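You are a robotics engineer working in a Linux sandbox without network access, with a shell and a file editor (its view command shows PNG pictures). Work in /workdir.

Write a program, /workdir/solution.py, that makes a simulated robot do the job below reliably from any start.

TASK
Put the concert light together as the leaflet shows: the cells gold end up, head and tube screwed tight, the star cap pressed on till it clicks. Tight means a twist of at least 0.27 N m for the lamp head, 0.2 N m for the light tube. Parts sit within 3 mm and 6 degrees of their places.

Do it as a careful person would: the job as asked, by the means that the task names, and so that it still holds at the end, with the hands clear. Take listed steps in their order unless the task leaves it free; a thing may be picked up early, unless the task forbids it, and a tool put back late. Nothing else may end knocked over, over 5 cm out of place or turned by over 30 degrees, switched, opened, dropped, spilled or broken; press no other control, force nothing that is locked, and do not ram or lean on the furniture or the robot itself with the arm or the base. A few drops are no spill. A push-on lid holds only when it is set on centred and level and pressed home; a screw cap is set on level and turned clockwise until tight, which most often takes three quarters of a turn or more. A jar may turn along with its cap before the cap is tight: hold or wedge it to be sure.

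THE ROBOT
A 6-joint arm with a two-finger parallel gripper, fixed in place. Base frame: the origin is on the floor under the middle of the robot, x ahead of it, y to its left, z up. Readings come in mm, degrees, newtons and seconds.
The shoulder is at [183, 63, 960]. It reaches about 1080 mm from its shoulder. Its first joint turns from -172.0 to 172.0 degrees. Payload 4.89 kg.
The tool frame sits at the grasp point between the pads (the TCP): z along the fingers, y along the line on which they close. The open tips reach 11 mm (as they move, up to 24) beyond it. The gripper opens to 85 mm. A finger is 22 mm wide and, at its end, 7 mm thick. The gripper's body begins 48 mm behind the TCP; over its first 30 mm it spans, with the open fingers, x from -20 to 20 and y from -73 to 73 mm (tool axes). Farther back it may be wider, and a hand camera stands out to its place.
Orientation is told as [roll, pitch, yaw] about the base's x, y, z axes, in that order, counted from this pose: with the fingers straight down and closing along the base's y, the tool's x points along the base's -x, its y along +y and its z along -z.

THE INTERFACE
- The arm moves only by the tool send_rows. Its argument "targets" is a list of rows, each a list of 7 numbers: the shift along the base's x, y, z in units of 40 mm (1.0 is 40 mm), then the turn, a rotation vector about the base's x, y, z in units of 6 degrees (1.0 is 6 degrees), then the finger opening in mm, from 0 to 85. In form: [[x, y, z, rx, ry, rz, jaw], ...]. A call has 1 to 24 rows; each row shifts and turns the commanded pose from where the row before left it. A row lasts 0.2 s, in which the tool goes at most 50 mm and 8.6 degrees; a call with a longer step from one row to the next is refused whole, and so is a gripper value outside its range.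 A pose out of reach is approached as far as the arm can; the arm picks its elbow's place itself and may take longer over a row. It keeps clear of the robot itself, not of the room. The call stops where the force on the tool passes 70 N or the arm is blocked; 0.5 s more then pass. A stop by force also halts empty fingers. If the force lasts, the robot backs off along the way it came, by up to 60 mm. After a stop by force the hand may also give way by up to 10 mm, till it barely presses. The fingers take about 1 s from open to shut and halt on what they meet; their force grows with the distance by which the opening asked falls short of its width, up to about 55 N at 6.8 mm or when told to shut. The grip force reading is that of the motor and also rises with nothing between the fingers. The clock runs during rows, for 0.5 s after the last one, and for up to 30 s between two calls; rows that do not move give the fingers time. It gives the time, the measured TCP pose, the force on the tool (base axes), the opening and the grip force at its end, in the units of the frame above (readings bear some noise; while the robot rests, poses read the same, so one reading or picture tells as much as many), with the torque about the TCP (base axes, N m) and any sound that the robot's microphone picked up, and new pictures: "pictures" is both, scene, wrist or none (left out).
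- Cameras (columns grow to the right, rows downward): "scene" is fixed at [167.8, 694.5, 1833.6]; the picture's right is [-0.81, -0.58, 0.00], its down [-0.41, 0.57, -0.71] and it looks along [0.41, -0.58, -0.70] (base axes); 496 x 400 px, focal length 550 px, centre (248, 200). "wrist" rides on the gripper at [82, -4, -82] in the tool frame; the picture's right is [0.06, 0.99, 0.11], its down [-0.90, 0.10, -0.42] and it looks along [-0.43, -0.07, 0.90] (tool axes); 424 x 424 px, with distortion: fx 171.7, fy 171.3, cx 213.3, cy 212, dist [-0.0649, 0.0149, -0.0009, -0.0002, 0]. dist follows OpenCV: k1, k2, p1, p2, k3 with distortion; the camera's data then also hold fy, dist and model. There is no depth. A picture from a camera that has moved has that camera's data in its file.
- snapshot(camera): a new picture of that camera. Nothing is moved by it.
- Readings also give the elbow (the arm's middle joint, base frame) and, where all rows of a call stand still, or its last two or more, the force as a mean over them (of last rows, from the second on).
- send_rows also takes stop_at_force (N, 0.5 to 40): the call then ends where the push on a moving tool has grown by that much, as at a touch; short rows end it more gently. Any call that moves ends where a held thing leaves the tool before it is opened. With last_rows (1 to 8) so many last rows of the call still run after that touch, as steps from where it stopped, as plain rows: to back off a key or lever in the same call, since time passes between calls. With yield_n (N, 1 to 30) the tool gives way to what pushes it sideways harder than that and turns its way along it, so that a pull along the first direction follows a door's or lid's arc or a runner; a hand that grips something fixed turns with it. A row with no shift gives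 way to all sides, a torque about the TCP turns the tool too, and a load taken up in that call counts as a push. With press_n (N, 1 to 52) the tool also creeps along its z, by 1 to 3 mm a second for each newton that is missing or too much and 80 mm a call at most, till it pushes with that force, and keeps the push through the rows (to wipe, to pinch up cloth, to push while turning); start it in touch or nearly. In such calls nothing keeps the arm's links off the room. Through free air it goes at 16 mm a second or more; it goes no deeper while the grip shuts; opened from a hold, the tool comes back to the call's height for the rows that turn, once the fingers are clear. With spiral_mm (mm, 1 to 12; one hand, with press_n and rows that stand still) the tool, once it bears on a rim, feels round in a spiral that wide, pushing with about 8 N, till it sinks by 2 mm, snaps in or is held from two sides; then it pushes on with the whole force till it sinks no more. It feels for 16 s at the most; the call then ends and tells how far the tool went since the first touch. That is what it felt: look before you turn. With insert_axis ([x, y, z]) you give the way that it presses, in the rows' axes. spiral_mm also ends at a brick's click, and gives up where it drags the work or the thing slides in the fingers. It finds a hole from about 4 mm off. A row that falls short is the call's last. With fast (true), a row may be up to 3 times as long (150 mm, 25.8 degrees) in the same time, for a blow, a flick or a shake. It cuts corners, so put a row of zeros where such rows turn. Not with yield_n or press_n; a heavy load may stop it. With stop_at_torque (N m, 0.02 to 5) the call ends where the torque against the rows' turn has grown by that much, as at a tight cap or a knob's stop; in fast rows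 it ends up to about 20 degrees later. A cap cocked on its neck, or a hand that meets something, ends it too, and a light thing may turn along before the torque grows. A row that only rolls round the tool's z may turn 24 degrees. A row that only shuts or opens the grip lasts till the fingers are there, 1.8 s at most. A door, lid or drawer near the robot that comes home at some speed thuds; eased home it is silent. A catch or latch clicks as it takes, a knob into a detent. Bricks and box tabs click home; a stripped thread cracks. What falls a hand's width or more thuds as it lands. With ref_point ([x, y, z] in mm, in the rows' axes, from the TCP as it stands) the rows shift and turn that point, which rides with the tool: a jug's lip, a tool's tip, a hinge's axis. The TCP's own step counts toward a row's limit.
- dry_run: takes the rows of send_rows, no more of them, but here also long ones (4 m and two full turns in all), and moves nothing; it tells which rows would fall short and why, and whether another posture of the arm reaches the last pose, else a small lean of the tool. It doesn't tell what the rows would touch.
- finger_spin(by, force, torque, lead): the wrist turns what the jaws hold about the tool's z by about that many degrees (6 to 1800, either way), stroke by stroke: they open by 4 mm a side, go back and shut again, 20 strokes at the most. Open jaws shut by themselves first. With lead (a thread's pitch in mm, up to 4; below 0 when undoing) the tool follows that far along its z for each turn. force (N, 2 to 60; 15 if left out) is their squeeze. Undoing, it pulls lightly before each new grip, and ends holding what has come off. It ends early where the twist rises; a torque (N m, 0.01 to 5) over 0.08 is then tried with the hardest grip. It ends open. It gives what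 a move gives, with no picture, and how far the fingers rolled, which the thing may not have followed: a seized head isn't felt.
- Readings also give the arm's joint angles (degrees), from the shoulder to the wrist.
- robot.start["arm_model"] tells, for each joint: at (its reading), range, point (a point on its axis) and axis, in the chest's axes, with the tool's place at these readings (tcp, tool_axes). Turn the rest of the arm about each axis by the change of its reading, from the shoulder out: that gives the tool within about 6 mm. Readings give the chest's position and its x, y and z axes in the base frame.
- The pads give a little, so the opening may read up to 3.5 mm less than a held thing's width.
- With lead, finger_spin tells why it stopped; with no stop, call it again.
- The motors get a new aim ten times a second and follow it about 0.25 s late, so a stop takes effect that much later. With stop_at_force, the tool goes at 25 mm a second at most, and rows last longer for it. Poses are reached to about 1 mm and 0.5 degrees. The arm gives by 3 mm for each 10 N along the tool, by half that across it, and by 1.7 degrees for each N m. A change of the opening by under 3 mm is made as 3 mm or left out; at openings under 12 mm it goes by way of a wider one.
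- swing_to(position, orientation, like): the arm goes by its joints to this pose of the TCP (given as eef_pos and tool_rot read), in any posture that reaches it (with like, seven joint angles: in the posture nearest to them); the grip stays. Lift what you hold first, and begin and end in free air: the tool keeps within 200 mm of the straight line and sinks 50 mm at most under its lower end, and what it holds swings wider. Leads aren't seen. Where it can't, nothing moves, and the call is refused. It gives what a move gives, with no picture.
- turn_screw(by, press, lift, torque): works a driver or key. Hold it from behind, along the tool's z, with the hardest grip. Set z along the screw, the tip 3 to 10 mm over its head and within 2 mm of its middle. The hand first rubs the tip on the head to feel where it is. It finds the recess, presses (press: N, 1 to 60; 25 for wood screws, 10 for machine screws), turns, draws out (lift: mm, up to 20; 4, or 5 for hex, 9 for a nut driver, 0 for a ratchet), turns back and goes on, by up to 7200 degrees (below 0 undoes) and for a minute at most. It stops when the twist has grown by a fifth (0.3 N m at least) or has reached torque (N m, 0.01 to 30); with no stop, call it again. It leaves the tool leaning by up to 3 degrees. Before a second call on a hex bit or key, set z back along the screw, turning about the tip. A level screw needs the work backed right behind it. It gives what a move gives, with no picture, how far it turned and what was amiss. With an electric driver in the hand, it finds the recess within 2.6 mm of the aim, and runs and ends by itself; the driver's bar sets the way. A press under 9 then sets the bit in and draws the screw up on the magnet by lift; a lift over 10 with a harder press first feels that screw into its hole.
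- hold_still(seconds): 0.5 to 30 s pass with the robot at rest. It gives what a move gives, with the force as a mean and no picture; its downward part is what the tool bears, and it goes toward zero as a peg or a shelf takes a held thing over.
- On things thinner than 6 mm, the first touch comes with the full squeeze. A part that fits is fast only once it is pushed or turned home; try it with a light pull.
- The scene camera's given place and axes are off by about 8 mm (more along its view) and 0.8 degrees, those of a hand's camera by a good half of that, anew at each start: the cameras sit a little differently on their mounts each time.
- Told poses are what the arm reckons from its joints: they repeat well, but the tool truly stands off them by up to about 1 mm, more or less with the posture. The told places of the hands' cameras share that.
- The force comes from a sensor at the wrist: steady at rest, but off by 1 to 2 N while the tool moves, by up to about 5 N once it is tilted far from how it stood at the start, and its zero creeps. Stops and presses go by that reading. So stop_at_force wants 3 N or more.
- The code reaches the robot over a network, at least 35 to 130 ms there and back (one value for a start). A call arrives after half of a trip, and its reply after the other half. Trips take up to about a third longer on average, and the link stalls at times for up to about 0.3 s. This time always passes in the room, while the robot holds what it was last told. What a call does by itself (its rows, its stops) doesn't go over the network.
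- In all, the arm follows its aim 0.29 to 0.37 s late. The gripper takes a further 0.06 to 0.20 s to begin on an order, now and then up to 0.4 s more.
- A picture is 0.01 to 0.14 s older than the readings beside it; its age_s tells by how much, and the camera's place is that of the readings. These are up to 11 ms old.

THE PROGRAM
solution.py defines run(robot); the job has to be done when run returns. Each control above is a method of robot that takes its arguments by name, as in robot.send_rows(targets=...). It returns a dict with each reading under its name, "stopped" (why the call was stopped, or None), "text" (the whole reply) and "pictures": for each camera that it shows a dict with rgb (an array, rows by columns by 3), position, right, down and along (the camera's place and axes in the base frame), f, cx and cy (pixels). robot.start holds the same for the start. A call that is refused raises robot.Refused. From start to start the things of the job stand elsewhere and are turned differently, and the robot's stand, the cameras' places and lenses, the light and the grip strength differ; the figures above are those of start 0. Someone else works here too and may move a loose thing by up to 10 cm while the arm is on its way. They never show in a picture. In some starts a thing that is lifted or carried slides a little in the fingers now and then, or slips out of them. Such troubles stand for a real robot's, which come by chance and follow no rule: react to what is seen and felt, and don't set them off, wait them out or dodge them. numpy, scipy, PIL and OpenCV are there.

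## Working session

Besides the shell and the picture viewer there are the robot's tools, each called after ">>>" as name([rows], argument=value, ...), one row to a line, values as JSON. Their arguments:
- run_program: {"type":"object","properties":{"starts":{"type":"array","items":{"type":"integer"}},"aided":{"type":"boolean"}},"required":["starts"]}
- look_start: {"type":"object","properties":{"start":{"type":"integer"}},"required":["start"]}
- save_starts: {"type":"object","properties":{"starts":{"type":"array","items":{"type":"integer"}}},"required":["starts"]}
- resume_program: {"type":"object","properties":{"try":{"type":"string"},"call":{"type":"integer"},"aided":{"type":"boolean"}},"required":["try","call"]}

Start 0 reads:
time: 0.0
eef_pos: [399.1, -367.3, 1074.4]
tool_rot: [0.0, 0.0, 0.0]
contact_force: [0.0, 0.0, 0.0]
torque: [0.0, 0.0, 0.0]
opening: 85.1
grasp_force: 0.0
joint angles: [-62.8, -0.6, 0.0, 100.7, 100.1, 90.0, -62.8]
elbow: [64.0, 6.8, 1385.0]
chest position: [0.0, -0.0, 960.1]
chest axes: [[1.0, 0.0001, 0.0], [-0.0001, 1.0, 0.0], [0.0, 0.0, 1.0]]
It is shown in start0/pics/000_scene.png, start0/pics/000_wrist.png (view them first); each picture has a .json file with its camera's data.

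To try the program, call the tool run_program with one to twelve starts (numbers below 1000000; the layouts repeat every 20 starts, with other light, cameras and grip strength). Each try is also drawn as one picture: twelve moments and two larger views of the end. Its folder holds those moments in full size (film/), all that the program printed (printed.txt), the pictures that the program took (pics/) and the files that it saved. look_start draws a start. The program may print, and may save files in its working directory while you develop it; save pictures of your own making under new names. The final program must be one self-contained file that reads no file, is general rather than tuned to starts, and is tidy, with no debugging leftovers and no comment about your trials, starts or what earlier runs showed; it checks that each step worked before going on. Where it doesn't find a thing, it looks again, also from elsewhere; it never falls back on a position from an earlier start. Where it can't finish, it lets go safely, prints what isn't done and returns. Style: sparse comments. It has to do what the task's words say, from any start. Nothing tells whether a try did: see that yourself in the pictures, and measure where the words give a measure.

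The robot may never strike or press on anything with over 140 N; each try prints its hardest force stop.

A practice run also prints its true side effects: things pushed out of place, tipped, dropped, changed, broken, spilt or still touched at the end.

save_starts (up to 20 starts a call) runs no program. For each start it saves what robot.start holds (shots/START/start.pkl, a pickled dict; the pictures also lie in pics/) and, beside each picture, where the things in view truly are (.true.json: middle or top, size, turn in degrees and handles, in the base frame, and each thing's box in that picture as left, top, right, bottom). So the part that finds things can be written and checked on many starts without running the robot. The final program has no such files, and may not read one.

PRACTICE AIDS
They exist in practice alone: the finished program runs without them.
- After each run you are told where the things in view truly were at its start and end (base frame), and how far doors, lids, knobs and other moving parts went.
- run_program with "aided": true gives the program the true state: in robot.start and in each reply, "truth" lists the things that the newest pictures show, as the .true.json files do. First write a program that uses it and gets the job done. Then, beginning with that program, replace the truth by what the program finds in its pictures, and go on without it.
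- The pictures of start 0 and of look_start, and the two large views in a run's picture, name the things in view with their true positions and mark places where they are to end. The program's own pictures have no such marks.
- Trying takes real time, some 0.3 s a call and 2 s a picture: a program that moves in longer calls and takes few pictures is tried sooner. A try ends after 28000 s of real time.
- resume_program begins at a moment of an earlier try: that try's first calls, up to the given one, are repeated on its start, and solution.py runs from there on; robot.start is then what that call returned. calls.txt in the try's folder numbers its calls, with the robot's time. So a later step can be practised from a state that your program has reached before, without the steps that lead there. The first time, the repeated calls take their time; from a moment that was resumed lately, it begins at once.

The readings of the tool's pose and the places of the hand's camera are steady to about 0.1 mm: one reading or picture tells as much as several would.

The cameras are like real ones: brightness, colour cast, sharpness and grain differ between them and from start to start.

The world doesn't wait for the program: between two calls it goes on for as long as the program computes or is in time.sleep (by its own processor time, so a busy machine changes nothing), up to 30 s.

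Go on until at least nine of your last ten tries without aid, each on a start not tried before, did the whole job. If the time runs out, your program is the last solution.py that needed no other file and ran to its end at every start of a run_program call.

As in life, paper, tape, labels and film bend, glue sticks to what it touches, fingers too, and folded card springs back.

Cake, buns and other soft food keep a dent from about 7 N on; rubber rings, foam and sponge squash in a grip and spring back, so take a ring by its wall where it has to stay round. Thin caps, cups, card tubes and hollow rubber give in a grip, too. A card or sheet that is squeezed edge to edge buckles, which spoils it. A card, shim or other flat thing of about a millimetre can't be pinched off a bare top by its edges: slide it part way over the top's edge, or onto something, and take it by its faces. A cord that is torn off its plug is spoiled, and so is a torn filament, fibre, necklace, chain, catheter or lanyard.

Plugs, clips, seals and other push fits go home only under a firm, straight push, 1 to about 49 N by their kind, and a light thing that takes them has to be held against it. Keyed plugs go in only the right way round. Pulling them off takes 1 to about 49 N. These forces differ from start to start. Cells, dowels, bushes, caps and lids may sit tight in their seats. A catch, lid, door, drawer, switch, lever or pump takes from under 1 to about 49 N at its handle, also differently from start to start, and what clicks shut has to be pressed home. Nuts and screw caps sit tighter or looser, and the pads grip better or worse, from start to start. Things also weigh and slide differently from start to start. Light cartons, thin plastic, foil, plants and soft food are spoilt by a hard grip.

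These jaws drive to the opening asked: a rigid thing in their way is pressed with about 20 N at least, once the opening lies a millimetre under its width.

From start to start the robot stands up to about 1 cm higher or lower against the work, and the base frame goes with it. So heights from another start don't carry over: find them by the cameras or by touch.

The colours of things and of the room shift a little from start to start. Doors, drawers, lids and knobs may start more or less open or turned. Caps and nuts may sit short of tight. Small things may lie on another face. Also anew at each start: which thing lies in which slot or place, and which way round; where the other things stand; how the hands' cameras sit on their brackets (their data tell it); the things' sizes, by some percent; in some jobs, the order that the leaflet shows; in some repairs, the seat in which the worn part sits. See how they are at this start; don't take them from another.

```bash
cd /workdir && ls -laR . | head -50 && cat start0/pics/*.json; nproc; free -g; python3 -c "import cv2, scipy, numpy; print(cv2.__version__, scipy.__version__, numpy.__version__)"
```

```text
.:
total 16
drwxr-xr-x  4 agent agent 4096 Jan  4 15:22 .
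drwxr-xr-x 22 root  root  4096 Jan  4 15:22 ..
drwxr-xr-x  2 agent agent 4096 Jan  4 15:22 pics
drwxr-xr-x  3 agent agent 4096 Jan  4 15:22 start0

./pics:
total 8
drwxr-xr-x 2 agent agent 4096 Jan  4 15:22 .
drwxr-xr-x 4 agent agent 4096 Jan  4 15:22 ..

./start0:
total 12
drwxr-xr-x 3 agent agent 4096 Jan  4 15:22 .
drwxr-xr-x 4 agent agent 4096 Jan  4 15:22 ..
drwxr-xr-x 2 agent agent 4096 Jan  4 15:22 pics

./start0/pics:
total 516
drwxr-xr-x 2 agent agent   4096 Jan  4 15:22 .
drwxr-xr-x 3 agent agent   4096 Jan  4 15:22 ..
-rw-r--r-- 1 agent agent    196 Jan  1  1970 000_scene.json
-rw-r--r-- 1 agent agent 292612 Jan  1  1970 000_scene.png
-rw-r--r-- 1 agent agent    274 Jan  1  1970 000_wrist.json
-rw-r--r-- 1 agent agent 216861 Jan  1  1970 000_wrist.png
{"position": [167.8, 694.5, 1833.6], "right": [-0.8117, -0.5841, 0.0], "down": [-0.4118, 0.5722, -0.7092], "along": [0.4142, -0.5757, -0.705], "f": 549.5, "cx": 248.0, "cy": 200.0, "age_s": 0.122}{"position": [317.4, -371.7, 1155.5], "right": [-0.0649, 0.9922, -0.106], "down": [0.9, 0.1042, 0.4232], "along": [0.431, -0.0679, -0.8998], "f": 171.7, "cx": 213.3, "cy": 212.0, "fy": 171.3, "dist": [-0.0649, 0.0149, -0.0009, -0.0002, 0], "model": "radial", "age_s": 0.113}2
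               total        used        free      shared  buff/cache   available
Mem:               3           0           3           0           0           3
Swap:              0           0           0
4.12.0 1.16.1 2.3.5
```

View /workdir/start0/pics/000_scene.png

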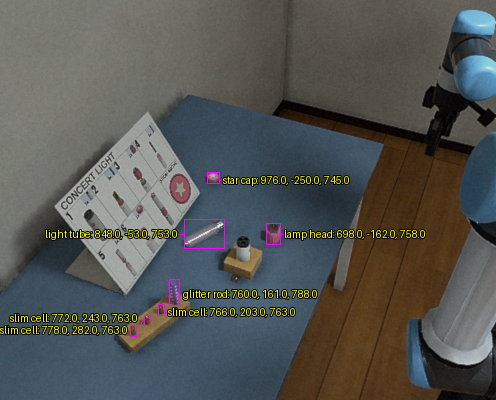

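View /workdir/start0/pics/000_wrist.png

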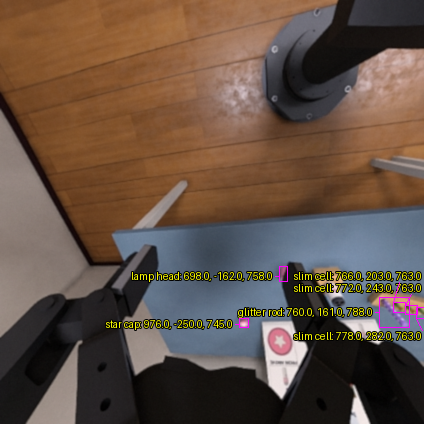

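>>> save_starts(starts=[0,1,2,3,4,5,6,7,8,9,10,11,12,13,14,15,16,17,18,19])

```text
shots/0: start.pkl, pics/000_scene.true.json, pics/000_wrist.true.json
shots/1: start.pkl, pics/000_scene.true.json, pics/000_wrist.true.json
shots/2: start.pkl, pics/000_scene.true.json, pics/000_wrist.true.json
shots/3: start.pkl, pics/000_scene.true.json, pics/000_wrist.true.json
shots/4: start.pkl, pics/000_scene.true.json, pics/000_wrist.true.json
shots/5: start.pkl, pics/000_scene.true.json, pics/000_wrist.true.json
shots/6: start.pkl, pics/000_scene.true.json, pics/000_wrist.true.json
shots/7: start.pkl, pics/000_scene.true.json, pics/000_wrist.true.json
shots/8: start.pkl, pics/000_scene.true.json, pics/000_wrist.true.json
shots/9: start.pkl, pics/000_scene.true.json, pics/000_wrist.true.json
shots/10: start.pkl, pics/000_scene.true.json, pics/000_wrist.true.json
shots/11: start.pkl, pics/000_scene.true.json, pics/000_wrist.true.json
shots/12: start.pkl, pics/000_scene.true.json, pics/000_wrist.true.json
shots/13: start.pkl, pics/000_scene.true.json, pics/000_wrist.true.json
shots/14: start.pkl, pics/000_scene.true.json, pics/000_wrist.true.json
shots/15: start.pkl, pics/000_scene.true.json, pics/000_wrist.true.json
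shots/16: start.pkl, pics/000_scene.true.json, pics/000_wrist.true.json
shots/17: start.pkl, pics/000_scene.true.json, pics/000_wrist.true.json
shots/18: start.pkl, pics/000_scene.true.json, pics/000_wrist.true.json
shots/19: start.pkl, pics/000_scene.true.json, pics/000_wrist.true.json
```

```bash
cd /workdir && ls -R shots/0; cat shots/0/pics/000_scene.true.json; echo; cat shots/0/pics/000_wrist.true.json; echo; python3 -c "
import pickle
d=pickle.load(open('shots/0/start.pkl','rb'))
for k,v in d.items():
    if k=='pictures':
        for c,p in v.items():
            print(c,{a:(b if a!='rgb' else b.shape) for a,b in p.items()})
    else: print(k,':',v)
"
```

```text
shots/0:
pics
start.pkl

shots/0/pics:
000_scene.json
000_scene.png
000_scene.true.json
000_wrist.json
000_wrist.png
000_wrist.true.json
{"time_s": 0.0, "things": [{"name": "slim cell", "centre": [778.0, 282.0, 763.0], "size": [11.0, 11.0, 45.0], "yaw": 41.0, "tilt": 0, "foot_top_z": [740.0, 785.0], "box": [130, 325, 136, 336]}, {"name": "slim cell", "centre": [772.0, 243.0, 763.0], "size": [11.0, 11.0, 45.0], "yaw": 15.0, "tilt": 0, "foot_top_z": [740.0, 785.0], "box": [144, 315, 150, 325]}, {"name": "slim cell", "centre": [766.0, 203.0, 763.0], "size": [11.0, 11.0, 45.0], "yaw": 86.0, "tilt": 0, "foot_top_z": [740.0, 785.0], "box": [158, 304, 164, 315]}, {"name": "glitter rod", "centre": [760.0, 161.0, 788.0], "size": [16.0, 16.0, 95.0], "yaw": -38.0, "tilt": 0, "foot_top_z": [740.0, 836.0], "box": [169, 279, 179, 305]}, {"name": "lamp head", "centre": [698.0, -162.0, 758.0], "size": [38.0, 38.0, 44.0], "yaw": -120.0, "tilt": 0, "foot_top_z": [736.0, 781.0], "box": [266, 223, 280, 244]}, {"name": "light tube", "centre": [848.0, -53.0, 753.0], "size": [35.0, 33.0, 108.0], "yaw": 163.0, "tilt": 90, "foot_top_z":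 [736.0, 770.0], "box": [184, 219, 224, 248]}, {"name": "star cap", "centre": [976.0, -250.0, 745.0], "size": [34.0, 34.0, 18.0], "yaw": 147.0, "tilt": 0, "foot_top_z": [736.0, 754.0], "box": [207, 172, 219, 183]}]}
{"time_s": 0.0, "things": [{"name": "slim cell", "centre": [778.0, 282.0, 763.0], "size": [11.0, 11.0, 45.0], "yaw": 41.0, "tilt": 0, "foot_top_z": [740.0, 785.0], "box": [416, 307, 429, 318]}, {"name": "slim cell", "centre": [772.0, 243.0, 763.0], "size": [11.0, 11.0, 45.0], "yaw": 15.0, "tilt": 0, "foot_top_z": [740.0, 785.0], "box": [405, 305, 417, 314]}, {"name": "slim cell", "centre": [766.0, 203.0, 763.0], "size": [11.0, 11.0, 45.0], "yaw": 86.0, "tilt": 0, "foot_top_z": [740.0, 785.0], "box": [393, 302, 405, 312]}, {"name": "glitter rod", "centre": [760.0, 161.0, 788.0], "size": [16.0, 16.0, 95.0], "yaw": -38.0, "tilt": 0, "foot_top_z": [740.0, 836.0], "box": [379, 297, 409, 327]}, {"name": "lamp head", "centre": [698.0, -162.0, 758.0], "size": [38.0, 38.0, 44.0], "yaw": -120.0, "tilt": 0, "foot_top_z": [736.0, 781.0], "box": [279, 266, 287, 281]}, {"name": "light tube", "centre": [848.0, -53.0, 753.0], "size": [35.0, 33.0, 108.0], "yaw": 163.0, "tilt": 90, "foot_top_z": [736.0, 770.0]}, {"name": "star cap", "centre": [976.0, -250.0, 745.0], "size": [34.0, 34.0, 18.0], "yaw": 147.0, "tilt": 0, "foot_top_z": [736.0, 754.0], "box": [239, 318, 248, 327]}]}
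stopped : None
text : time: 0.0
eef_pos: [399.1, -367.3, 1074.4]
tool_rot: [0.0, 0.0, 0.0]
contact_force: [0.0, 0.0, 0.0]
torque: [0.0, 0.0, 0.0]
opening: 85.1
grasp_force: 0.0
joint angles: [-62.8, -0.6, 0.0, 100.7, 100.1, 90.0, -62.8]
elbow: [64.0, 6.8, 1385.0]
chest position: [0.0, -0.0, 960.1]
chest axes: [[1.0, 0.0001, 0.0], [-0.0001, 1.0, 0.0], [0.0, 0.0, 1.0]]
time : 0.0
eef_pos : [399.1, -367.3, 1074.4]
tool_rot : [0.0, 0.0, 0.0]
contact_force : [0.0, 0.0, 0.0]
torque : [0.0, 0.0, 0.0]
opening : 85.1
grasp_force : 0.0
joint angles : [-62.8, -0.6, 0.0, 100.7, 100.1, 90.0, -62.8]
elbow : [64.0, 6.8, 1385.0]
chest position : [0.0, -0.0, 960.1]
chest axes : [[1.0, 0.0001, 0.0], [-0.0001, 1.0, 0.0], [0.0, 0.0, 1.0]]
scene {'position': array([ 167.8,  694.5, 1833.6]), 'right': array([-0.8117, -0.5841,  0.    ]), 'down': array([-0.4118,  0.5722, -0.7092]), 'along': array([ 0.4142, -0.5757, -0.705 ]), 'f': 549.5, 'cx': 248.0, 'cy': 200.0, 'age_s': 0.122, 'rgb': (400, 496, 3)}
wrist {'position': array([ 317.4, -371.7, 1155.5]), 'right': array([-0.0649,  0.9922, -0.106 ]), 'down': array([0.9   , 0.1042, 0.4232]), 'along': array([ 0.431 , -0.0679, -0.8998]), 'f': 171.7, 'cx': 213.3, 'cy': 212.0, 'fy': 171.3, 'dist': array([-0.0649,  0.0149, -0.0009, -0.0002,  0.    ]), 'model': 'radial', 'age_s': 0.113, 'rgb': (424, 424, 3)}
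arm_model : {'at': [-62.82, -0.58, 0.0, 100.65, 100.07, 90.02, -62.79], 'range': [[-170.0, 170.0], [-95.0, 112.0], [0.0, 0.0], [2.0, 164.0], [-66.0, 273.0], [-170.0, 170.0], [-175.0, 175.0]], 'point': [[60.0, 0.0, 0.0], [182.8, 63.0, 0.0], [182.8, 63.0, 0.0], [64.3, 7.0, 425.0], [240.6, -336.3, 356.4], [353.5, -278.3, 356.4], [399.2, -367.3, 256.4]], 'axis': [[0.0, 0.0, 1.0], [0.8896, 0.4568, 0.0], [0.0, 0.0, 0.0], [0.8896, 0.4568, 0.0], [-0.8896, -0.4568, 0.0], [-0.4568, 0.8896, 0.0], [-0.0004, -0.0002, -1.0]], 'slides': [False, False, False, False, False, False, False], 'tcp': [399.1, -367.3, 114.4], 'tool_axes': [[-1.0, 0.0006, 0.0004], [0.0006, 1.0, -0.0002], [-0.0004, -0.0002, -1.0]]}
```

```bash
cd /workdir && python3 -c "
import json,pickle
for s in range(20):
    d=pickle.load(open(f'shots/{s}/start.pkl','rb'))
    print(s,d['eef_pos'],d['tool_rot'],d['joint angles'],d['pictures']['scene']['position'],d['pictures']['scene']['along'],d['pictures']['scene']['f'],d['pictures']['wrist']['f'],d['chest position'])
    t=json.load(open(f'shots/{s}/pics/000_scene.true.json'))
    for x in t['things']: print('    ',x['name'],x['centre'],x['size'],x['yaw'],x['tilt'],x['foot_top_z'])
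"
python3 -c "
from PIL import Image
for k in range(0,20,6):
    ims=[Image.open(f'/workdir/shots/{s}/pics/000_scene.png') for s in range(k,min(20,k+6))]
    W=Image.new('RGB',(496*3,800))
    for i,m in enumerate(ims): W.paste(m,(496*(i%3),400*(i//3)))
    W.save(f'/workdir/pics/m{k}.png')
"
```

```text
0 [399.1, -367.3, 1074.4] [0.0, 0.0, 0.0] [-62.8, -0.6, 0.0, 100.7, 100.1, 90.0, -62.8] [ 167.8  694.5 1833.6] [ 0.4142 -0.5757 -0.705 ] 549.5 171.7 [0.0, -0.0, 960.1]
     slim cell [778.0, 282.0, 763.0] [11.0, 11.0, 45.0] 41.0 0 [740.0, 785.0]
     slim cell [772.0, 243.0, 763.0] [11.0, 11.0, 45.0] 15.0 0 [740.0, 785.0]
     slim cell [766.0, 203.0, 763.0] [11.0, 11.0, 45.0] 86.0 0 [740.0, 785.0]
     glitter rod [760.0, 161.0, 788.0] [16.0, 16.0, 95.0] -38.0 0 [740.0, 836.0]
     lamp head [698.0, -162.0, 758.0] [38.0, 38.0, 44.0] -120.0 0 [736.0, 781.0]
     light tube [848.0, -53.0, 753.0] [35.0, 33.0, 108.0] 163.0 90 [736.0, 770.0]
     star cap [976.0, -250.0, 745.0] [34.0, 34.0, 18.0] 147.0 0 [736.0, 754.0]
1 [344.9, -505.1, 1045.8] [0.0, 0.0, 0.0] [-73.9, 11.2, 0.0, 92.0, 103.1, 90.0, -73.9] [ 302.1 -706.4 1574.9] [ 0.1906  0.5498 -0.8133] 473.9 189.7 [-0.0, 0.0, 959.9]
     slim cell [597.0, -21.0, 763.0] [10.0, 10.0, 44.0] -106.0 0 [741.0, 785.0]
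     slim cell [587.0, -59.0, 763.0] [10.0, 10.0, 44.0] 20.0 0 [741.0, 785.0]
     slim cell [577.0, -98.0, 763.0] [10.0, 10.0, 44.0] -147.0 0 [741.0, 785.0]
     glitter rod [566.0, -138.0, 788.0] [16.0, 16.0, 94.0] 76.0 0 [741.0, 835.0]
     lamp head [624.0, -408.0, 759.0] [38.0, 38.0, 44.0] 118.0 0 [737.0, 781.0]
     light tube [524.0, -487.0, 753.0] [35.0, 33.0, 107.0] 123.0 90 [736.0, 770.0]
     star cap [397.0, -414.0, 746.0] [33.0, 33.0, 18.0] -70.0 0 [737.0, 755.0]
     light grip [540.0, -240.0, 786.0] [34.0, 34.0, 89.0] -99.0 0 [741.0, 830.0]
2 [319.1, -448.4, 1085.0] [0.1, 0.0, -0.1] [-75.0, 1.7, 0.0, 96.7, 98.4, 90.0, -74.9] [ 287.5  238.9 1622.9] [ 0.2579 -0.5163 -0.8167] 438.1 229.9 [-0.2, -0.1, 960.1]
     slim cell [579.0, 42.0, 762.0] [10.0, 10.0, 43.0] 1.0 0 [740.0, 783.0]
     slim cell [578.0, 4.0, 762.0] [10.0, 10.0, 43.0] 156.0 0 [740.0, 783.0]
     slim cell [577.0, -35.0, 762.0] [10.0, 10.0, 43.0] 39.0 0 [740.0, 783.0]
     glitter rod [577.0, -75.0, 786.0] [15.0, 15.0, 91.0] -129.0 0 [740.0, 831.0]
     lamp head [649.0, -525.0, 758.0] [36.0, 36.0, 42.0] -30.0 0 [737.0, 779.0]
     light tube [496.0, -355.0, 752.0] [34.0, 32.0, 103.0] -91.0 90 [736.0, 769.0]
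     star cap [350.0, -586.0, 745.0] [32.0, 32.0, 17.0] 6.0 0 [737.0, 754.0]
     light grip [559.0, -268.0, 784.0] [33.0, 33.0, 86.0] -96.0 0 [740.0, 827.0]
3 [232.1, -502.6, 1102.6] [0.0, 0.0, 0.1] [-85.7, 3.3, 0.0, 92.6, 95.8, 90.0, -85.7] [  88.1 -817.9 1938.9] [ 0.4312  0.3858 -0.8156] 549.5 177.7 [-0.1, 0.0, 960.0]
     slim cell [753.0, -74.0, 759.0] [11.0, 11.0, 48.0] -80.0 0 [735.0, 783.0]
     slim cell [733.0, -112.0, 759.0] [11.0, 11.0, 48.0] -154.0 0 [735.0, 783.0]
     slim cell [713.0, -150.0, 759.0] [11.0, 11.0, 48.0] -42.0 0 [735.0, 783.0]
     glitter rod [692.0, -190.0, 786.0] [17.0, 17.0, 102.0] 101.0 0 [735.0, 837.0]
     lamp head [626.0, -430.0, 755.0] [41.0, 41.0, 47.0] 163.0 0 [731.0, 778.0]
     light tube [781.0, -363.0, 749.0] [38.0, 36.0, 116.0] 81.0 90 [730.0, 767.0]
     star cap [602.0, -538.0, 741.0] [36.0, 36.0, 19.0] -85.0 0 [731.0, 750.0]
4 [493.6, -220.9, 1077.0] [-0.1, 0.0, 0.1] [-43.0, -2.5, 0.0, 102.1, 99.7, 90.1, -43.0] [ 411.1  472.2 1524.1] [ 0.1217 -0.6471 -0.7526] 450.4 220.5 [-0.1, 0.2, 960.1]
     slim cell [601.0, 157.0, 768.0] [11.0, 11.0, 46.0] -63.0 0 [745.0, 791.0]
     slim cell [592.0, 116.0, 768.0] [11.0, 11.0, 46.0] 158.0 0 [745.0, 791.0]
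     slim cell [584.0, 76.0, 768.0] [11.0, 11.0, 46.0] -148.0 0 [745.0, 791.0]
     glitter rod [575.0, 33.0, 794.0] [17.0, 17.0, 98.0] -150.0 0 [745.0, 843.0]
     lamp head [499.0, -201.0, 764.0] [39.0, 39.0, 45.0] -130.0 0 [741.0, 786.0]
     light tube [372.0, -464.0, 758.0] [36.0, 34.0, 112.0] 155.0 90 [740.0, 775.0]
     star cap [420.0, -197.0, 750.0] [35.0, 35.0, 19.0] -168.0 0 [741.0, 759.0]
     light grip [578.0, -162.0, 791.0] [35.0, 35.0, 93.0] -100.0 0 [745.0, 838.0]
5 [459.9, 217.8, 1038.7] [0.0, 0.0, 0.0] [11.5, -5.9, 0.0, 110.9, 105.1, 90.0, 11.5] [ 388.1 -566.5 1558.4] [ 0.3043  0.5464 -0.7803] 462.0 176.8 [0.0, 0.1, 960.0]
     slim cell [592.0, 61.0, 761.0] [11.0, 11.0, 45.0] 116.0 0 [739.0, 784.0]
     slim cell [611.0, 25.0, 761.0] [11.0, 11.0, 45.0] -117.0 0 [739.0, 784.0]
     slim cell [630.0, -11.0, 761.0] [11.0, 11.0, 45.0] -1.0 0 [739.0, 784.0]
     glitter rod [651.0, -49.0, 787.0] [16.0, 16.0, 96.0] 10.0 0 [739.0, 835.0]
     lamp head [842.0, -44.0, 757.0] [39.0, 39.0, 45.0] 9.0 0 [734.0, 779.0]
     light tube [695.0, -272.0, 751.0] [36.0, 34.0, 110.0] 116.0 90 [734.0, 768.0]
     star cap [878.0, -305.0, 744.0] [34.0, 34.0, 18.0] 40.0 0 [734.0, 753.0]
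     cell holder [621.0, 7.0, 746.0] [173.0, 56.0, 22.0] -62.0 0 [734.0, 757.0]
6 [333.8, -450.9, 1041.1] [0.1, 0.1, 0.0] [-73.4, 4.3, 0.0, 100.5, 104.7, 90.1, -73.4] [ 323.1  679.7 1715.3] [ 0.2445 -0.7131 -0.6571] 549.5 201.1 [-0.0, 0.0, 960.0]
     slim cell [566.0, -13.0, 761.0] [10.0, 10.0, 44.0] -122.0 0 [739.0, 783.0]
     slim cell [544.0, -45.0, 761.0] [10.0, 10.0, 44.0] 80.0 0 [739.0, 783.0]
     slim cell [523.0, -78.0, 761.0] [10.0, 10.0, 44.0] 67.0 0 [739.0, 783.0]
     glitter rod [500.0, -113.0, 786.0] [16.0, 16.0, 94.0] 98.0 0 [739.0, 833.0]
     lamp head [820.0, -413.0, 757.0] [37.0, 37.0, 43.0] 82.0 0 [735.0, 779.0]
     light tube [583.0, -546.0, 752.0] [34.0, 33.0, 106.0] -43.0 90 [735.0, 768.0]
     star cap [526.0, -254.0, 744.0] [33.0, 33.0, 18.0] -48.0 0 [735.0, 753.0]
7 [262.8, -498.0, 1045.7] [-0.1, 0.0, 0.0] [-82.3, 5.5, 0.0, 98.7, 104.2, 90.0, -82.3] [ -38.6 -444.4 2023.5] [ 0.3096  0.0547 -0.9493] 549.5 185.0 [0.2, -0.0, 960.0]
     slim cell [384.0, -135.0, 772.0] [10.0, 10.0, 44.0] -57.0 0 [750.0, 794.0]
     slim cell [386.0, -175.0, 772.0] [10.0, 10.0, 44.0] -143.0 0 [750.0, 794.0]
     slim cell [388.0, -214.0, 772.0] [10.0, 10.0, 44.0] -84.0 0 [750.0, 794.0]
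     glitter rod [390.0, -256.0, 797.0] [16.0, 16.0, 94.0] 81.0 0 [750.0, 844.0]
     lamp head [409.0, -594.0, 768.0] [38.0, 38.0, 43.0] 16.0 0 [746.0, 790.0]
     light tube [539.0, -328.0, 763.0] [35.0, 33.0, 107.0] 179.0 90 [746.0, 779.0]
     star cap [288.0, -584.0, 755.0] [33.0, 33.0, 18.0] -83.0 0 [746.0, 764.0]
     light grip [450.0, -352.0, 795.0] [34.0, 34.0, 89.0] -104.0 0 [750.0, 839.0]
     cell holder [387.0, -195.0, 757.0] [168.0, 54.0, 22.0] -87.0 0 [746.0, 768.0]
8 [261.0, -391.2, 1090.6] [-0.1, 0.0, 0.1] [-80.5, -9.6, 0.0, 106.4, 96.9, 90.0, -80.6] [ 408.7  652.4 1818.2] [ 0.1402 -0.6462 -0.7502] 549.5 178.4 [-0.1, -0.2, 960.0]
     slim cell [515.0, 36.0, 765.0] [10.0, 10.0, 44.0] -77.0 0 [743.0, 787.0]
     slim cell [546.0, 12.0, 765.0] [10.0, 10.0, 44.0] 159.0 0 [743.0, 787.0]
     slim cell [576.0, -13.0, 765.0] [10.0, 10.0, 44.0] -50.0 0 [743.0, 787.0]
     glitter rod [608.0, -39.0, 790.0] [16.0, 16.0, 94.0] -71.0 0 [743.0, 837.0]
     lamp head [720.0, -170.0, 761.0] [37.0, 37.0, 43.0] -162.0 0 [739.0, 783.0]
     light tube [690.0, -388.0, 755.0] [35.0, 33.0, 107.0] -82.0 90 [739.0, 772.0]
     star cap [521.0, -202.0, 748.0] [33.0, 33.0, 18.0] -28.0 0 [739.0, 757.0]
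9 [444.4, 351.8, 1069.2] [0.0, 0.0, 0.1] [27.6, 2.5, 0.0, 98.3, 100.7, 90.0, 27.5] [ 118.1 -831.2 1764.7] [ 0.3244  0.6554 -0.6821] 549.5 193.7 [0.0, 0.2, 960.0]
     slim cell [523.0, 274.0, 763.0] [10.0, 10.0, 43.0] -119.0 0 [742.0, 785.0]
     slim cell [530.0, 237.0, 763.0] [10.0, 10.0, 43.0] 85.0 0 [742.0, 785.0]
     slim cell [538.0, 199.0, 763.0] [10.0, 10.0, 43.0] -157.0 0 [742.0, 785.0]
     glitter rod [546.0, 159.0, 787.0] [15.0, 15.0, 92.0] -107.0 0 [742.0, 833.0]
     lamp head [590.0, -209.0, 759.0] [37.0, 37.0, 43.0] 108.0 0 [738.0, 780.0]
     light tube [540.0, -100.0, 754.0] [34.0, 32.0, 104.0] 180.0 90 [737.0, 770.0]
     star cap [666.0, -322.0, 746.0] [32.0, 32.0, 17.0] 165.0 0 [738.0, 755.0]
     cell holder [534.0, 218.0, 748.0] [164.0, 53.0, 21.0] -79.0 0 [738.0, 759.0]
10 [502.0, 354.5, 1031.7] [0.0, 0.1, 0.0] [25.0, 9.9, 0.0, 95.6, 105.5, 90.0, 25.0] [-262.  -683.5 1657.4] [ 0.571   0.5571 -0.603 ] 549.5 188.1 [-0.1, -0.1, 960.1]
     slim cell [431.0, 162.0, 763.0] [10.0, 10.0, 42.0] -169.0 0 [742.0, 784.0]
     slim cell [421.0, 125.0, 763.0] [10.0, 10.0, 42.0] 164.0 0 [742.0, 784.0]
     slim cell [411.0, 89.0, 763.0] [10.0, 10.0, 42.0] 150.0 0 [742.0, 784.0]
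     glitter rod [401.0, 51.0, 787.0] [15.0, 15.0, 90.0] 142.0 0 [742.0, 831.0]
     lamp head [532.0, 46.0, 759.0] [36.0, 36.0, 42.0] -101.0 0 [738.0, 779.0]
     light tube [523.0, -292.0, 753.0] [33.0, 31.0, 102.0] -180.0 90 [737.0, 769.0]
     star cap [443.0, -101.0, 746.0] [32.0, 32.0, 17.0] 43.0 0 [738.0, 755.0]
     cell holder [416.0, 107.0, 748.0] [160.0, 52.0, 21.0] -105.0 0 [738.0, 759.0]
11 [419.3, -324.4, 1040.8] [0.0, 0.0, 0.1] [-58.1, -1.8, 0.0, 106.9, 105.1, 90.0, -58.2] [ 484.7  472.6 1443.6] [ 0.1955 -0.7276 -0.6575] 490.9 202.9 [0.0, 0.0, 960.0]
     slim cell [708.0, 113.0, 764.0] [10.0, 10.0, 43.0] -34.0 0 [742.0, 785.0]
     slim cell [708.0, 74.0, 764.0] [10.0, 10.0, 43.0] 96.0 0 [742.0, 785.0]
     slim cell [708.0, 35.0, 764.0] [10.0, 10.0, 43.0] 117.0 0 [742.0, 785.0]
     glitter rod [708.0, -5.0, 788.0] [15.0, 15.0, 92.0] 77.0 0 [742.0, 834.0]
     lamp head [615.0, -473.0, 760.0] [37.0, 37.0, 42.0] 58.0 0 [739.0, 781.0]
     light tube [600.0, -257.0, 754.0] [34.0, 32.0, 104.0] -161.0 90 [738.0, 771.0]
     star cap [796.0, -149.0, 747.0] [32.0, 32.0, 17.0] -152.0 0 [739.0, 756.0]
     light grip [693.0, -124.0, 786.0] [33.0, 33.0, 87.0] -89.0 0 [742.0, 829.0]
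12 [576.1, 114.9, 1113.6] [0.0, 0.0, -0.1] [-2.1, 2.8, 0.0, 91.5, 94.3, 90.0, -2.0] [  130.6 -1004.   1767.4] [ 0.2636  0.6641 -0.6996] 549.5 189.7 [-0.1, 0.0, 960.1]
     slim cell [456.0, -14.0, 773.0] [10.0, 10.0, 44.0] 72.0 0 [751.0, 795.0]
     slim cell [460.0, -54.0, 773.0] [10.0, 10.0, 44.0] 126.0 0 [751.0, 795.0]
     slim cell [464.0, -94.0, 773.0] [10.0, 10.0, 44.0] 56.0 0 [751.0, 795.0]
     glitter rod [469.0, -135.0, 798.0] [16.0, 16.0, 95.0] -21.0 0 [751.0, 846.0]
     lamp head [561.0, -347.0, 769.0] [38.0, 38.0, 44.0] -147.0 0 [747.0, 791.0]
     light tube [604.0, -430.0, 763.0] [35.0, 33.0, 108.0] -157.0 90 [746.0, 780.0]
     star cap [488.0, -517.0, 756.0] [34.0, 34.0, 18.0] 3.0 0 [747.0, 765.0]
     cell holder [462.0, -74.0, 758.0] [170.0, 55.0, 22.0] -84.0 0 [747.0, 769.0]
     leaflet [757.0, -179.0, 871.0] [395.0, 181.0, 249.0] -89.0 0 [747.0, 996.0]
13 [345.7, -317.7, 1042.7] [0.0, 0.0, 0.0] [-66.3, -10.2, 0.0, 114.0, 103.8, 90.0, -66.4] [  82.   472.3 1908.7] [ 0.4117 -0.4284 -0.8043] 549.5 200.4 [0.0, 0.1, 960.1]
     slim cell [511.0, 142.0, 774.0] [10.0, 10.0, 41.0] 126.0 0 [753.0, 794.0]
     slim cell [519.0, 105.0, 774.0] [10.0, 10.0, 41.0] 94.0 0 [753.0, 794.0]
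     slim cell [528.0, 69.0, 774.0] [10.0, 10.0, 41.0] 14.0 0 [753.0, 794.0]
     glitter rod [537.0, 31.0, 797.0] [15.0, 15.0, 89.0] 8.0 0 [753.0, 841.0]
     lamp head [526.0, -163.0, 770.0] [35.0, 35.0, 41.0] -89.0 0 [749.0, 790.0]
     light tube [608.0, -281.0, 764.0] [33.0, 31.0, 101.0] -111.0 90 [748.0, 780.0]
     star cap [646.0, -410.0, 757.0] [31.0, 31.0, 17.0] 145.0 0 [749.0, 766.0]
     light grip [603.0, -121.0, 795.0] [32.0, 32.0, 84.0] -88.0 0 [753.0, 837.0]
14 [540.7, -353.4, 1027.3] [0.0, -0.1, 0.0] [-49.3, 14.0, 0.0, 91.2, 105.3, 90.0, -49.3] [ 175.1  343.7 1532. ] [ 0.5272 -0.4462 -0.7232] 549.5 195.3 [-0.2, -0.0, 959.9]
     slim cell [594.0, 123.0, 763.0] [11.0, 11.0, 45.0] -158.0 0 [741.0, 786.0]
     slim cell [584.0, 84.0, 763.0] [11.0, 11.0, 45.0] 25.0 0 [741.0, 786.0]
     slim cell [575.0, 44.0, 763.0] [11.0, 11.0, 45.0] -166.0 0 [741.0, 786.0]
     glitter rod [565.0, 3.0, 789.0] [16.0, 16.0, 96.0] -123.0 0 [741.0, 837.0]
     lamp head [634.0, -183.0, 759.0] [39.0, 39.0, 45.0] -23.0 0 [737.0, 781.0]
     light tube [527.0, -177.0, 753.0] [36.0, 34.0, 110.0] -66.0 90 [736.0, 771.0]
     star cap [674.0, -302.0, 746.0] [34.0, 34.0, 18.0] -13.0 0 [737.0, 755.0]
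     light grip [630.0, -48.0, 787.0] [35.0, 35.0, 91.0] -87.0 0 [741.0, 832.0]
15 [524.0, -364.3, 1105.9] [-0.1, -0.1, -0.1] [-51.3, 11.2, 0.0, 83.1, 94.4, 89.9, -51.2] [-201.7 -991.3 1699.5] [ 0.4857  0.558  -0.6728] 549.5 190.7 [-0.0, -0.0, 960.2]
     slim cell [572.0, -1.0, 765.0] [10.0, 10.0, 43.0] -176.0 0 [744.0, 787.0]
     slim cell [589.0, -36.0, 765.0] [10.0, 10.0, 43.0] -24.0 0 [744.0, 787.0]
     slim cell [606.0, -70.0, 765.0] [10.0, 10.0, 43.0] 67.0 0 [744.0, 787.0]
     glitter rod [624.0, -107.0, 789.0] [15.0, 15.0, 92.0] 31.0 0 [744.0, 835.0]
     lamp head [359.0, -657.0, 761.0] [37.0, 37.0, 42.0] -42.0 0 [740.0, 782.0]
     light tube [514.0, -447.0, 756.0] [34.0, 32.0, 104.0] 1.0 90 [739.0, 772.0]
     star cap [410.0, -546.0, 748.0] [32.0, 32.0, 17.0] 175.0 0 [740.0, 757.0]
     light grip [517.0, -309.0, 787.0] [33.0, 33.0, 87.0] -99.0 0 [744.0, 831.0]
     leaflet [815.0, -315.0, 883.0] [454.0, 208.0, 287.0] -112.0 0 [740.0, 1027.0]
16 [364.4, -346.3, 1027.4] [-0.1, 0.0, 0.1] [-65.6, -4.6, 0.0, 111.6, 107.0, 90.0, -65.7] [  12.5  568.3 1779.9] [ 0.4633 -0.488  -0.7397] 549.5 178.5 [-0.0, -0.0, 960.0]
     slim cell [631.0, 252.0, 759.0] [11.0, 11.0, 46.0] 67.0 0 [736.0, 782.0]
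     slim cell [654.0, 218.0, 759.0] [11.0, 11.0, 46.0] 6.0 0 [736.0, 782.0]
     slim cell [677.0, 184.0, 759.0] [11.0, 11.0, 46.0] -120.0 0 [736.0, 782.0]
     glitter rod [702.0, 148.0, 785.0] [17.0, 17.0, 98.0] -172.0 0 [736.0, 834.0]
     lamp head [546.0, -105.0, 755.0] [39.0, 39.0, 45.0] -75.0 0 [732.0, 778.0]
     light tube [671.0, -327.0, 749.0] [36.0, 34.0, 111.0] 160.0 90 [731.0, 767.0]
     star cap [659.0, -168.0, 741.0] [35.0, 35.0, 19.0] 37.0 0 [732.0, 751.0]
17 [577.5, -275.6, 1028.8] [0.0, 0.0, 0.0] [-41.3, 12.6, 0.0, 92.8, 105.4, 90.0, -41.3] [ 161.1  505.  1437.4] [ 0.5487 -0.5452 -0.6337] 511.4 176.1 [-0.1, 0.0, 959.9]
     slim cell [533.0, 240.0, 774.0] [11.0, 11.0, 46.0] -49.0 0 [751.0, 797.0]
     slim cell [529.0, 199.0, 774.0] [11.0, 11.0, 46.0] -3.0 0 [751.0, 797.0]
     slim cell [524.0, 158.0, 774.0] [11.0, 11.0, 46.0] -45.0 0 [751.0, 797.0]
     glitter rod [519.0, 115.0, 800.0] [16.0, 16.0, 98.0] 95.0 0 [751.0, 849.0]
     lamp head [766.0, 42.0, 770.0] [39.0, 39.0, 45.0] 162.0 0 [747.0, 792.0]
     light tube [587.0, -165.0, 764.0] [36.0, 34.0, 111.0] 63.0 90 [746.0, 781.0]
     star cap [809.0, -178.0, 756.0] [35.0, 35.0, 19.0] 78.0 0 [747.0, 766.0]
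     light grip [664.0, 11.0, 797.0] [35.0, 35.0, 93.0] -80.0 0 [751.0, 844.0]
18 [507.0, 317.5, 1061.2] [0.1, 0.2, 0.0] [21.2, 6.5, 0.0, 95.1, 101.5, 89.9, 21.2] [ 476.3 -764.9 1377.6] [ 0.1617  0.7722 -0.6145] 476.3 219.9 [0.0, -0.0, 959.9]
     slim cell [534.0, 70.0, 759.0] [11.0, 11.0, 46.0] -125.0 0 [736.0, 782.0]
     slim cell [551.0, 32.0, 759.0] [11.0, 11.0, 46.0] -21.0 0 [736.0, 782.0]
     slim cell [568.0, -5.0, 759.0] [11.0, 11.0, 46.0] -24.0 0 [736.0, 782.0]
     glitter rod [586.0, -45.0, 785.0] [16.0, 16.0, 98.0] -175.0 0 [736.0, 834.0]
     lamp head [713.0, -74.0, 754.0] [39.0, 39.0, 45.0] 75.0 0 [732.0, 777.0]
     light tube [526.0, -266.0, 749.0] [36.0, 34.0, 111.0] 5.0 90 [731.0, 766.0]
     star cap [721.0, -298.0, 741.0] [35.0, 35.0, 19.0] 96.0 0 [732.0, 750.0]
     cell holder [560.0, 14.0, 743.0] [175.0, 57.0, 23.0] -65.0 0 [732.0, 754.0]
19 [493.3, 275.9, 1116.5] [0.0, -0.1, 0.1] [17.4, 0.6, 0.0, 93.3, 93.9, 90.0, 17.3] [  76.8 -578.9 1352.5] [ 0.5436  0.6286 -0.5562] 459.8 161.2 [-0.0, 0.0, 960.0]
     slim cell [539.0, 61.0, 774.0] [10.0, 10.0, 43.0] -44.0 0 [753.0, 796.0]
     slim cell [540.0, 23.0, 774.0] [10.0, 10.0, 43.0] -106.0 0 [753.0, 796.0]
     slim cell [541.0, -16.0, 774.0] [10.0, 10.0, 43.0] 79.0 0 [753.0, 796.0]
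     glitter rod [541.0, -57.0, 799.0] [16.0, 16.0, 92.0] 57.0 0 [753.0, 845.0]
     lamp head [655.0, -300.0, 770.0] [37.0, 37.0, 43.0] 172.0 0 [749.0, 792.0]
     light tube [699.0, -185.0, 765.0] [34.0, 32.0, 105.0] -7.0 90 [748.0, 781.0]
     star cap [496.0, -334.0, 758.0] [33.0, 33.0, 18.0] 37.0 0 [749.0, 766.0]
```

View /workdir/pics/m0.png

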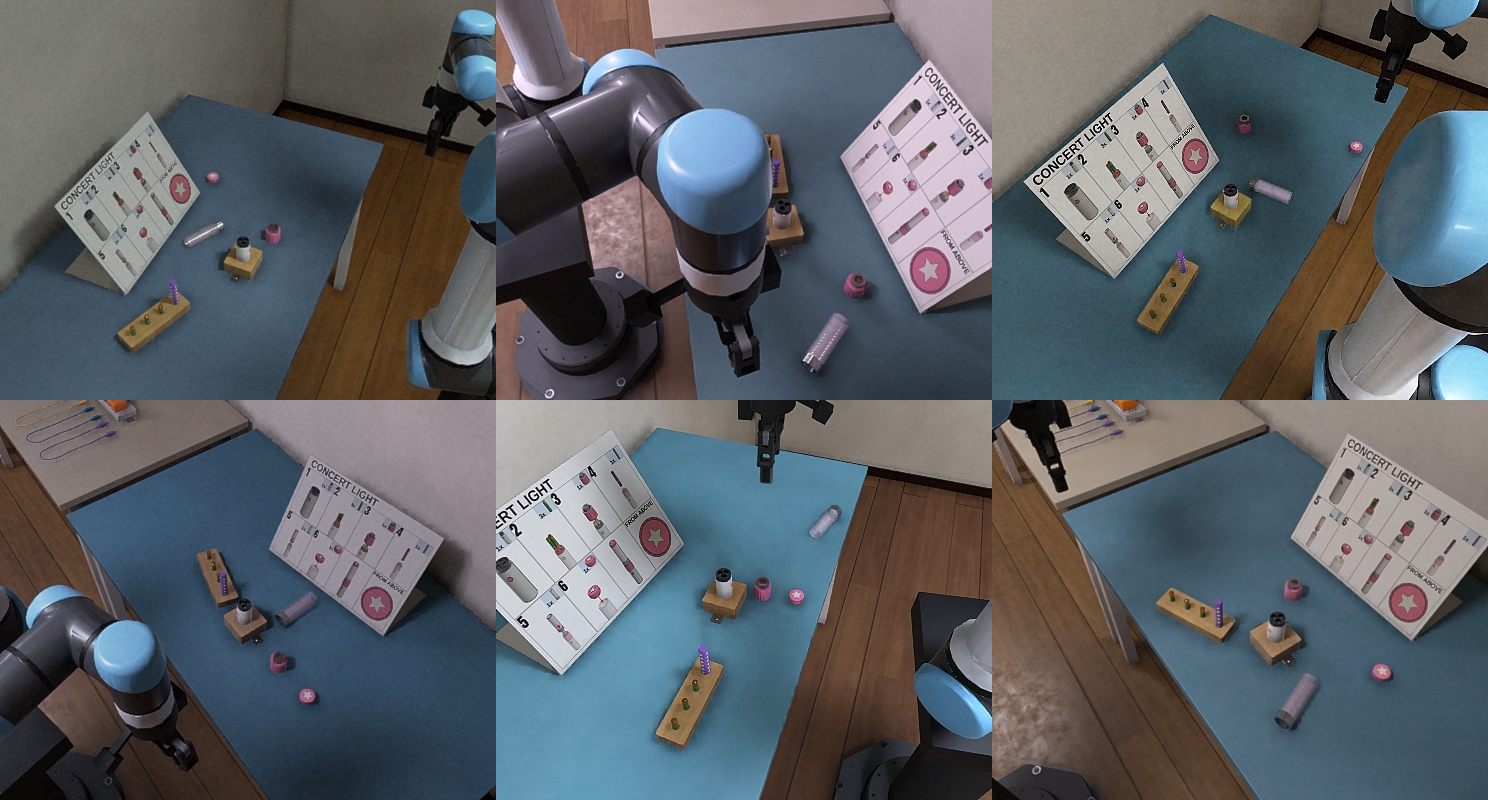

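View /workdir/pics/m6.png

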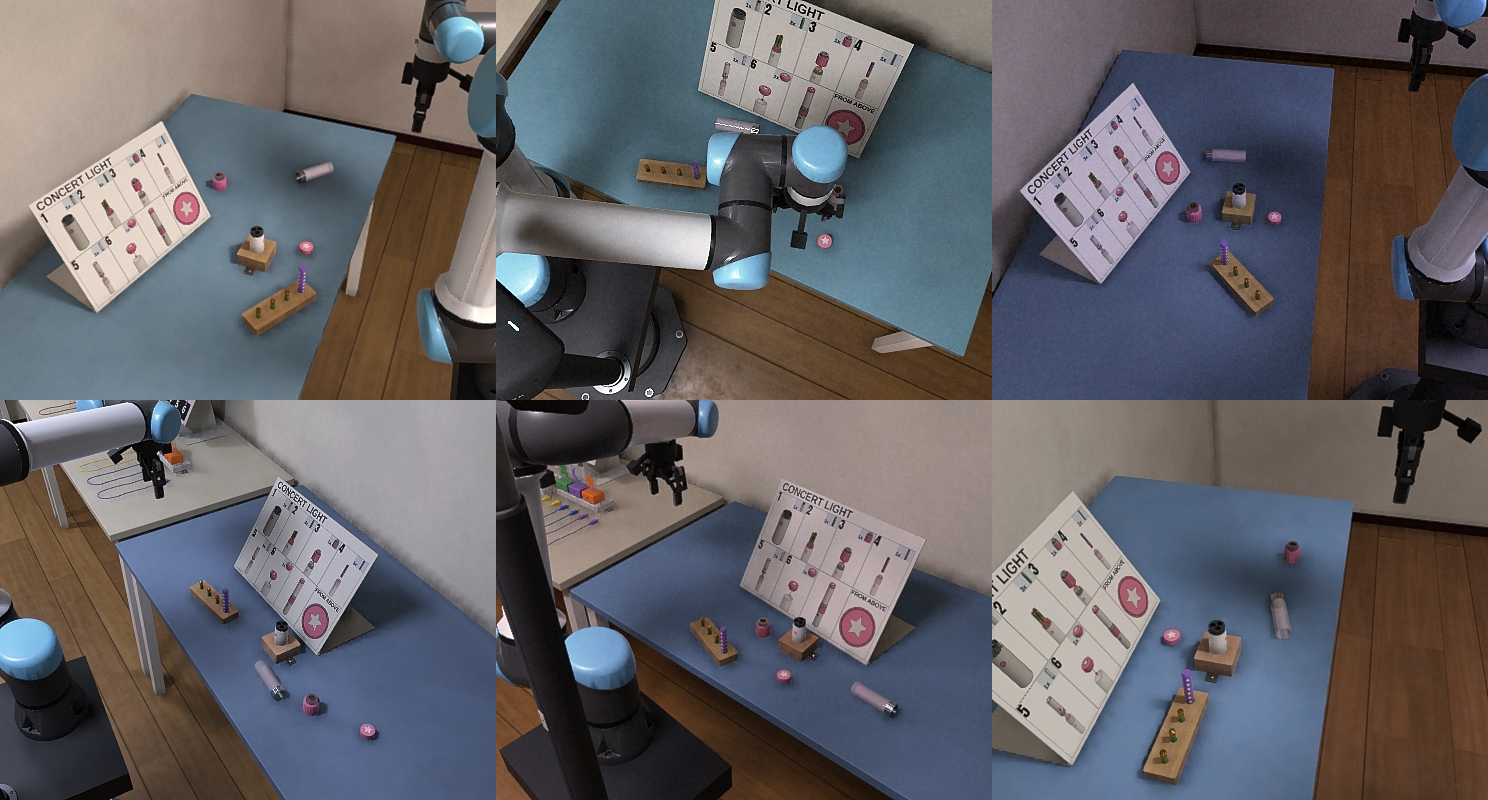

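View /workdir/pics/m12.png

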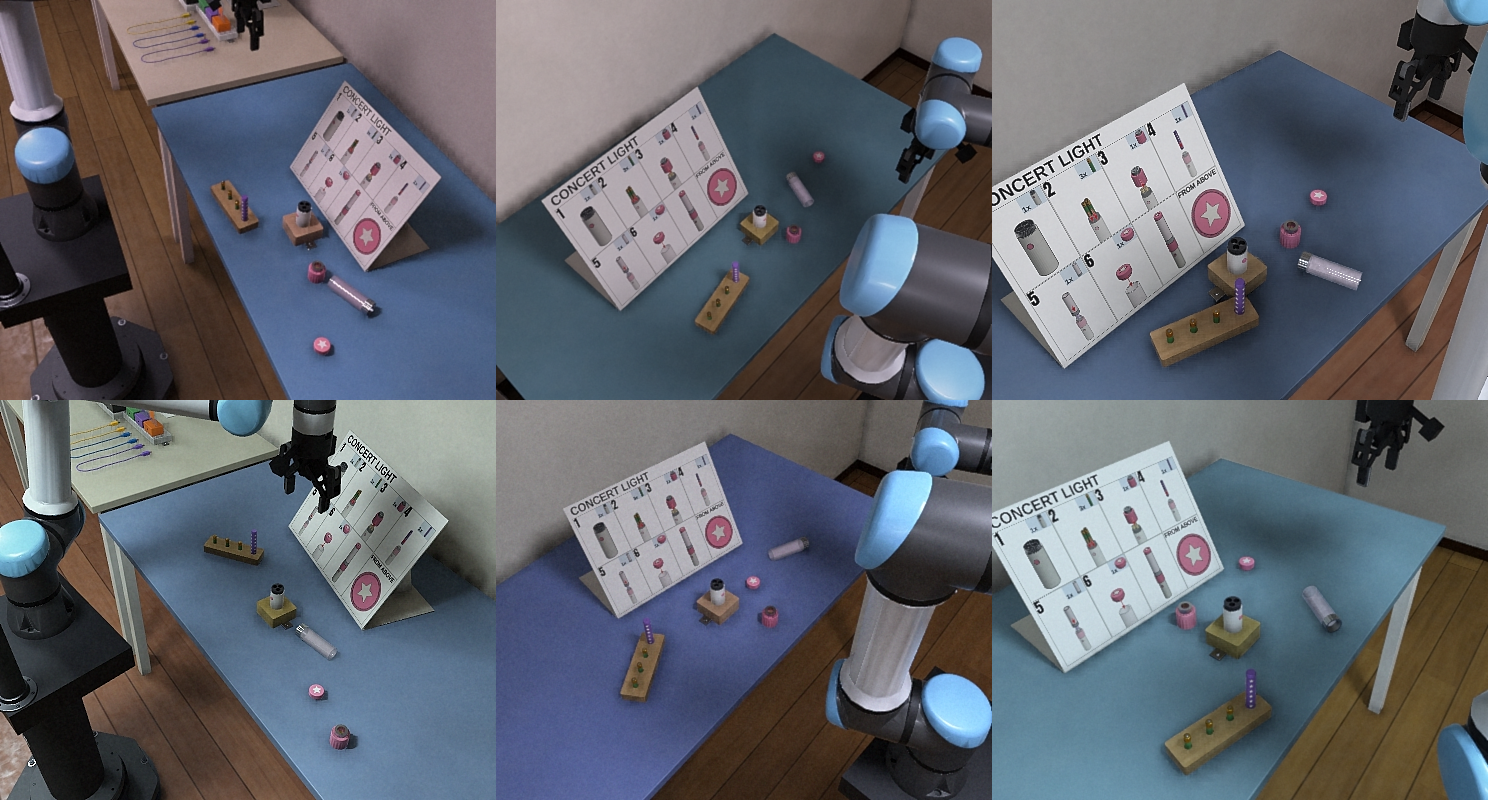

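```bash
mkdir -p /workdir/dev && cd /workdir && cat > dev/base.py <<'EOF'
import pickle
import numpy as np
import cv2
from scipy.spatial.transform import Rotation as Rot

R0 = np.diag([-1.0, 1.0, -1.0])

def rz(a): return Rot.from_euler('z', a, degrees=True).as_matrix()
def ry(a): return Rot.from_euler('y', a, degrees=True).as_matrix()
def rx(a): return Rot.from_euler('x', a, degrees=True).as_matrix()

class Arm:
    def __init__(s, robot):
        s.robot = robot
        s.jaw = 85.0 if robot.start['opening'] > 80 else robot.start['opening']
        s.take(robot.start)
        s.n = 0
    def take(s, r):
        s.r = r
        s.p = np.array(r['eef_pos'], float)
        s.R = Rot.from_euler('xyz', r['tool_rot'], degrees=True).as_matrix() @ R0
        return r
    def move(s, p=None, R=None, jaw=None, step=45, turn=8, **kw):
        p = s.p if p is None else np.array(p, float)
        R = s.R if R is None else R
        if jaw is not None: s.jaw = jaw
        d = p - s.p
        w = np.degrees(Rot.from_matrix(R @ s.R.T).as_rotvec())
        n = int(max(1, np.ceil(np.linalg.norm(d) / step), np.ceil(np.linalg.norm(w) / turn)))
        rows = [[*(d / n / 40), *(w / n / 6), s.jaw]] * n
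        for i in range(0, n, 24):
            r = s.take(s.robot.send_rows(targets=[list(map(float, x)) for x in rows[i:i + 24]], **kw))
            if r['stopped']: 
                print('stopped', r['stopped'])
                break
        return r
    def shot(s, name, cam='wrist'):
        r = s.robot.snapshot(camera=cam)
        pic = r['pictures'][cam]
        pickle.dump(dict(pic=pic, p=s.p, R=s.R, truth=r.get('truth'), opening=s.r['opening']), open(f'{s.n:02d}_{name}.pkl', 'wb'))
        s.n += 1
        return r
EOF
cat dev/base.py > solution.py; cat >> solution.py <<'EOF'

def run(robot):
    a = Arm(robot)
    print(robot.start.get('truth'))
    pic = robot.start['pictures']['wrist']
    cp = a.R.T @ (pic['position'] - a.p); ca = a.R.T @ pic['along']
    def look(name, tgt, dist, R):
        p = np.array(tgt) - R @ ca * dist - R @ cp
        print(name, p)
        a.move(p, R)
        r = a.shot(name)
        print(r['text'])
    a.move([500, -150, 1100])
    Rl = ry(-35) @ R0
    look('leaf', [740, -179, 900], 260, Rl)
    for y in (-40, -130, -230, -320):
        look('leaf', [770, y, 900], 175, Rl)
    for y in (-320, -230, -130, -40):
        look('leaf', [715, y, 830], 165, Rl)
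    a.move([550, -150, 1000], R0)
    a.shot('over')
    a.move([560, -235, 880], R0)
    r = a.shot('grip')
    print(r['truth'])
    a.move([561, -347, 880], R0)
    a.move([561, -347, 810], R0)
    a.shot('head')
    a.move([604, -430, 810], R0)
    a.shot('tube')
    a.move([488, -517, 810], R0)
    a.move([488, -517, 780], R0)
    a.shot('cap')
    a.move([488, -517, 900], R0)
    a.move([465, -100, 900], R0)
    a.move([465, -100, 870], R0)
    a.shot('rack')
    a.move([456, -14, 870], R0)
    a.move([456, -14, 815], R0)
    a.shot('cell')
EOF
```

```text
(no output)
```

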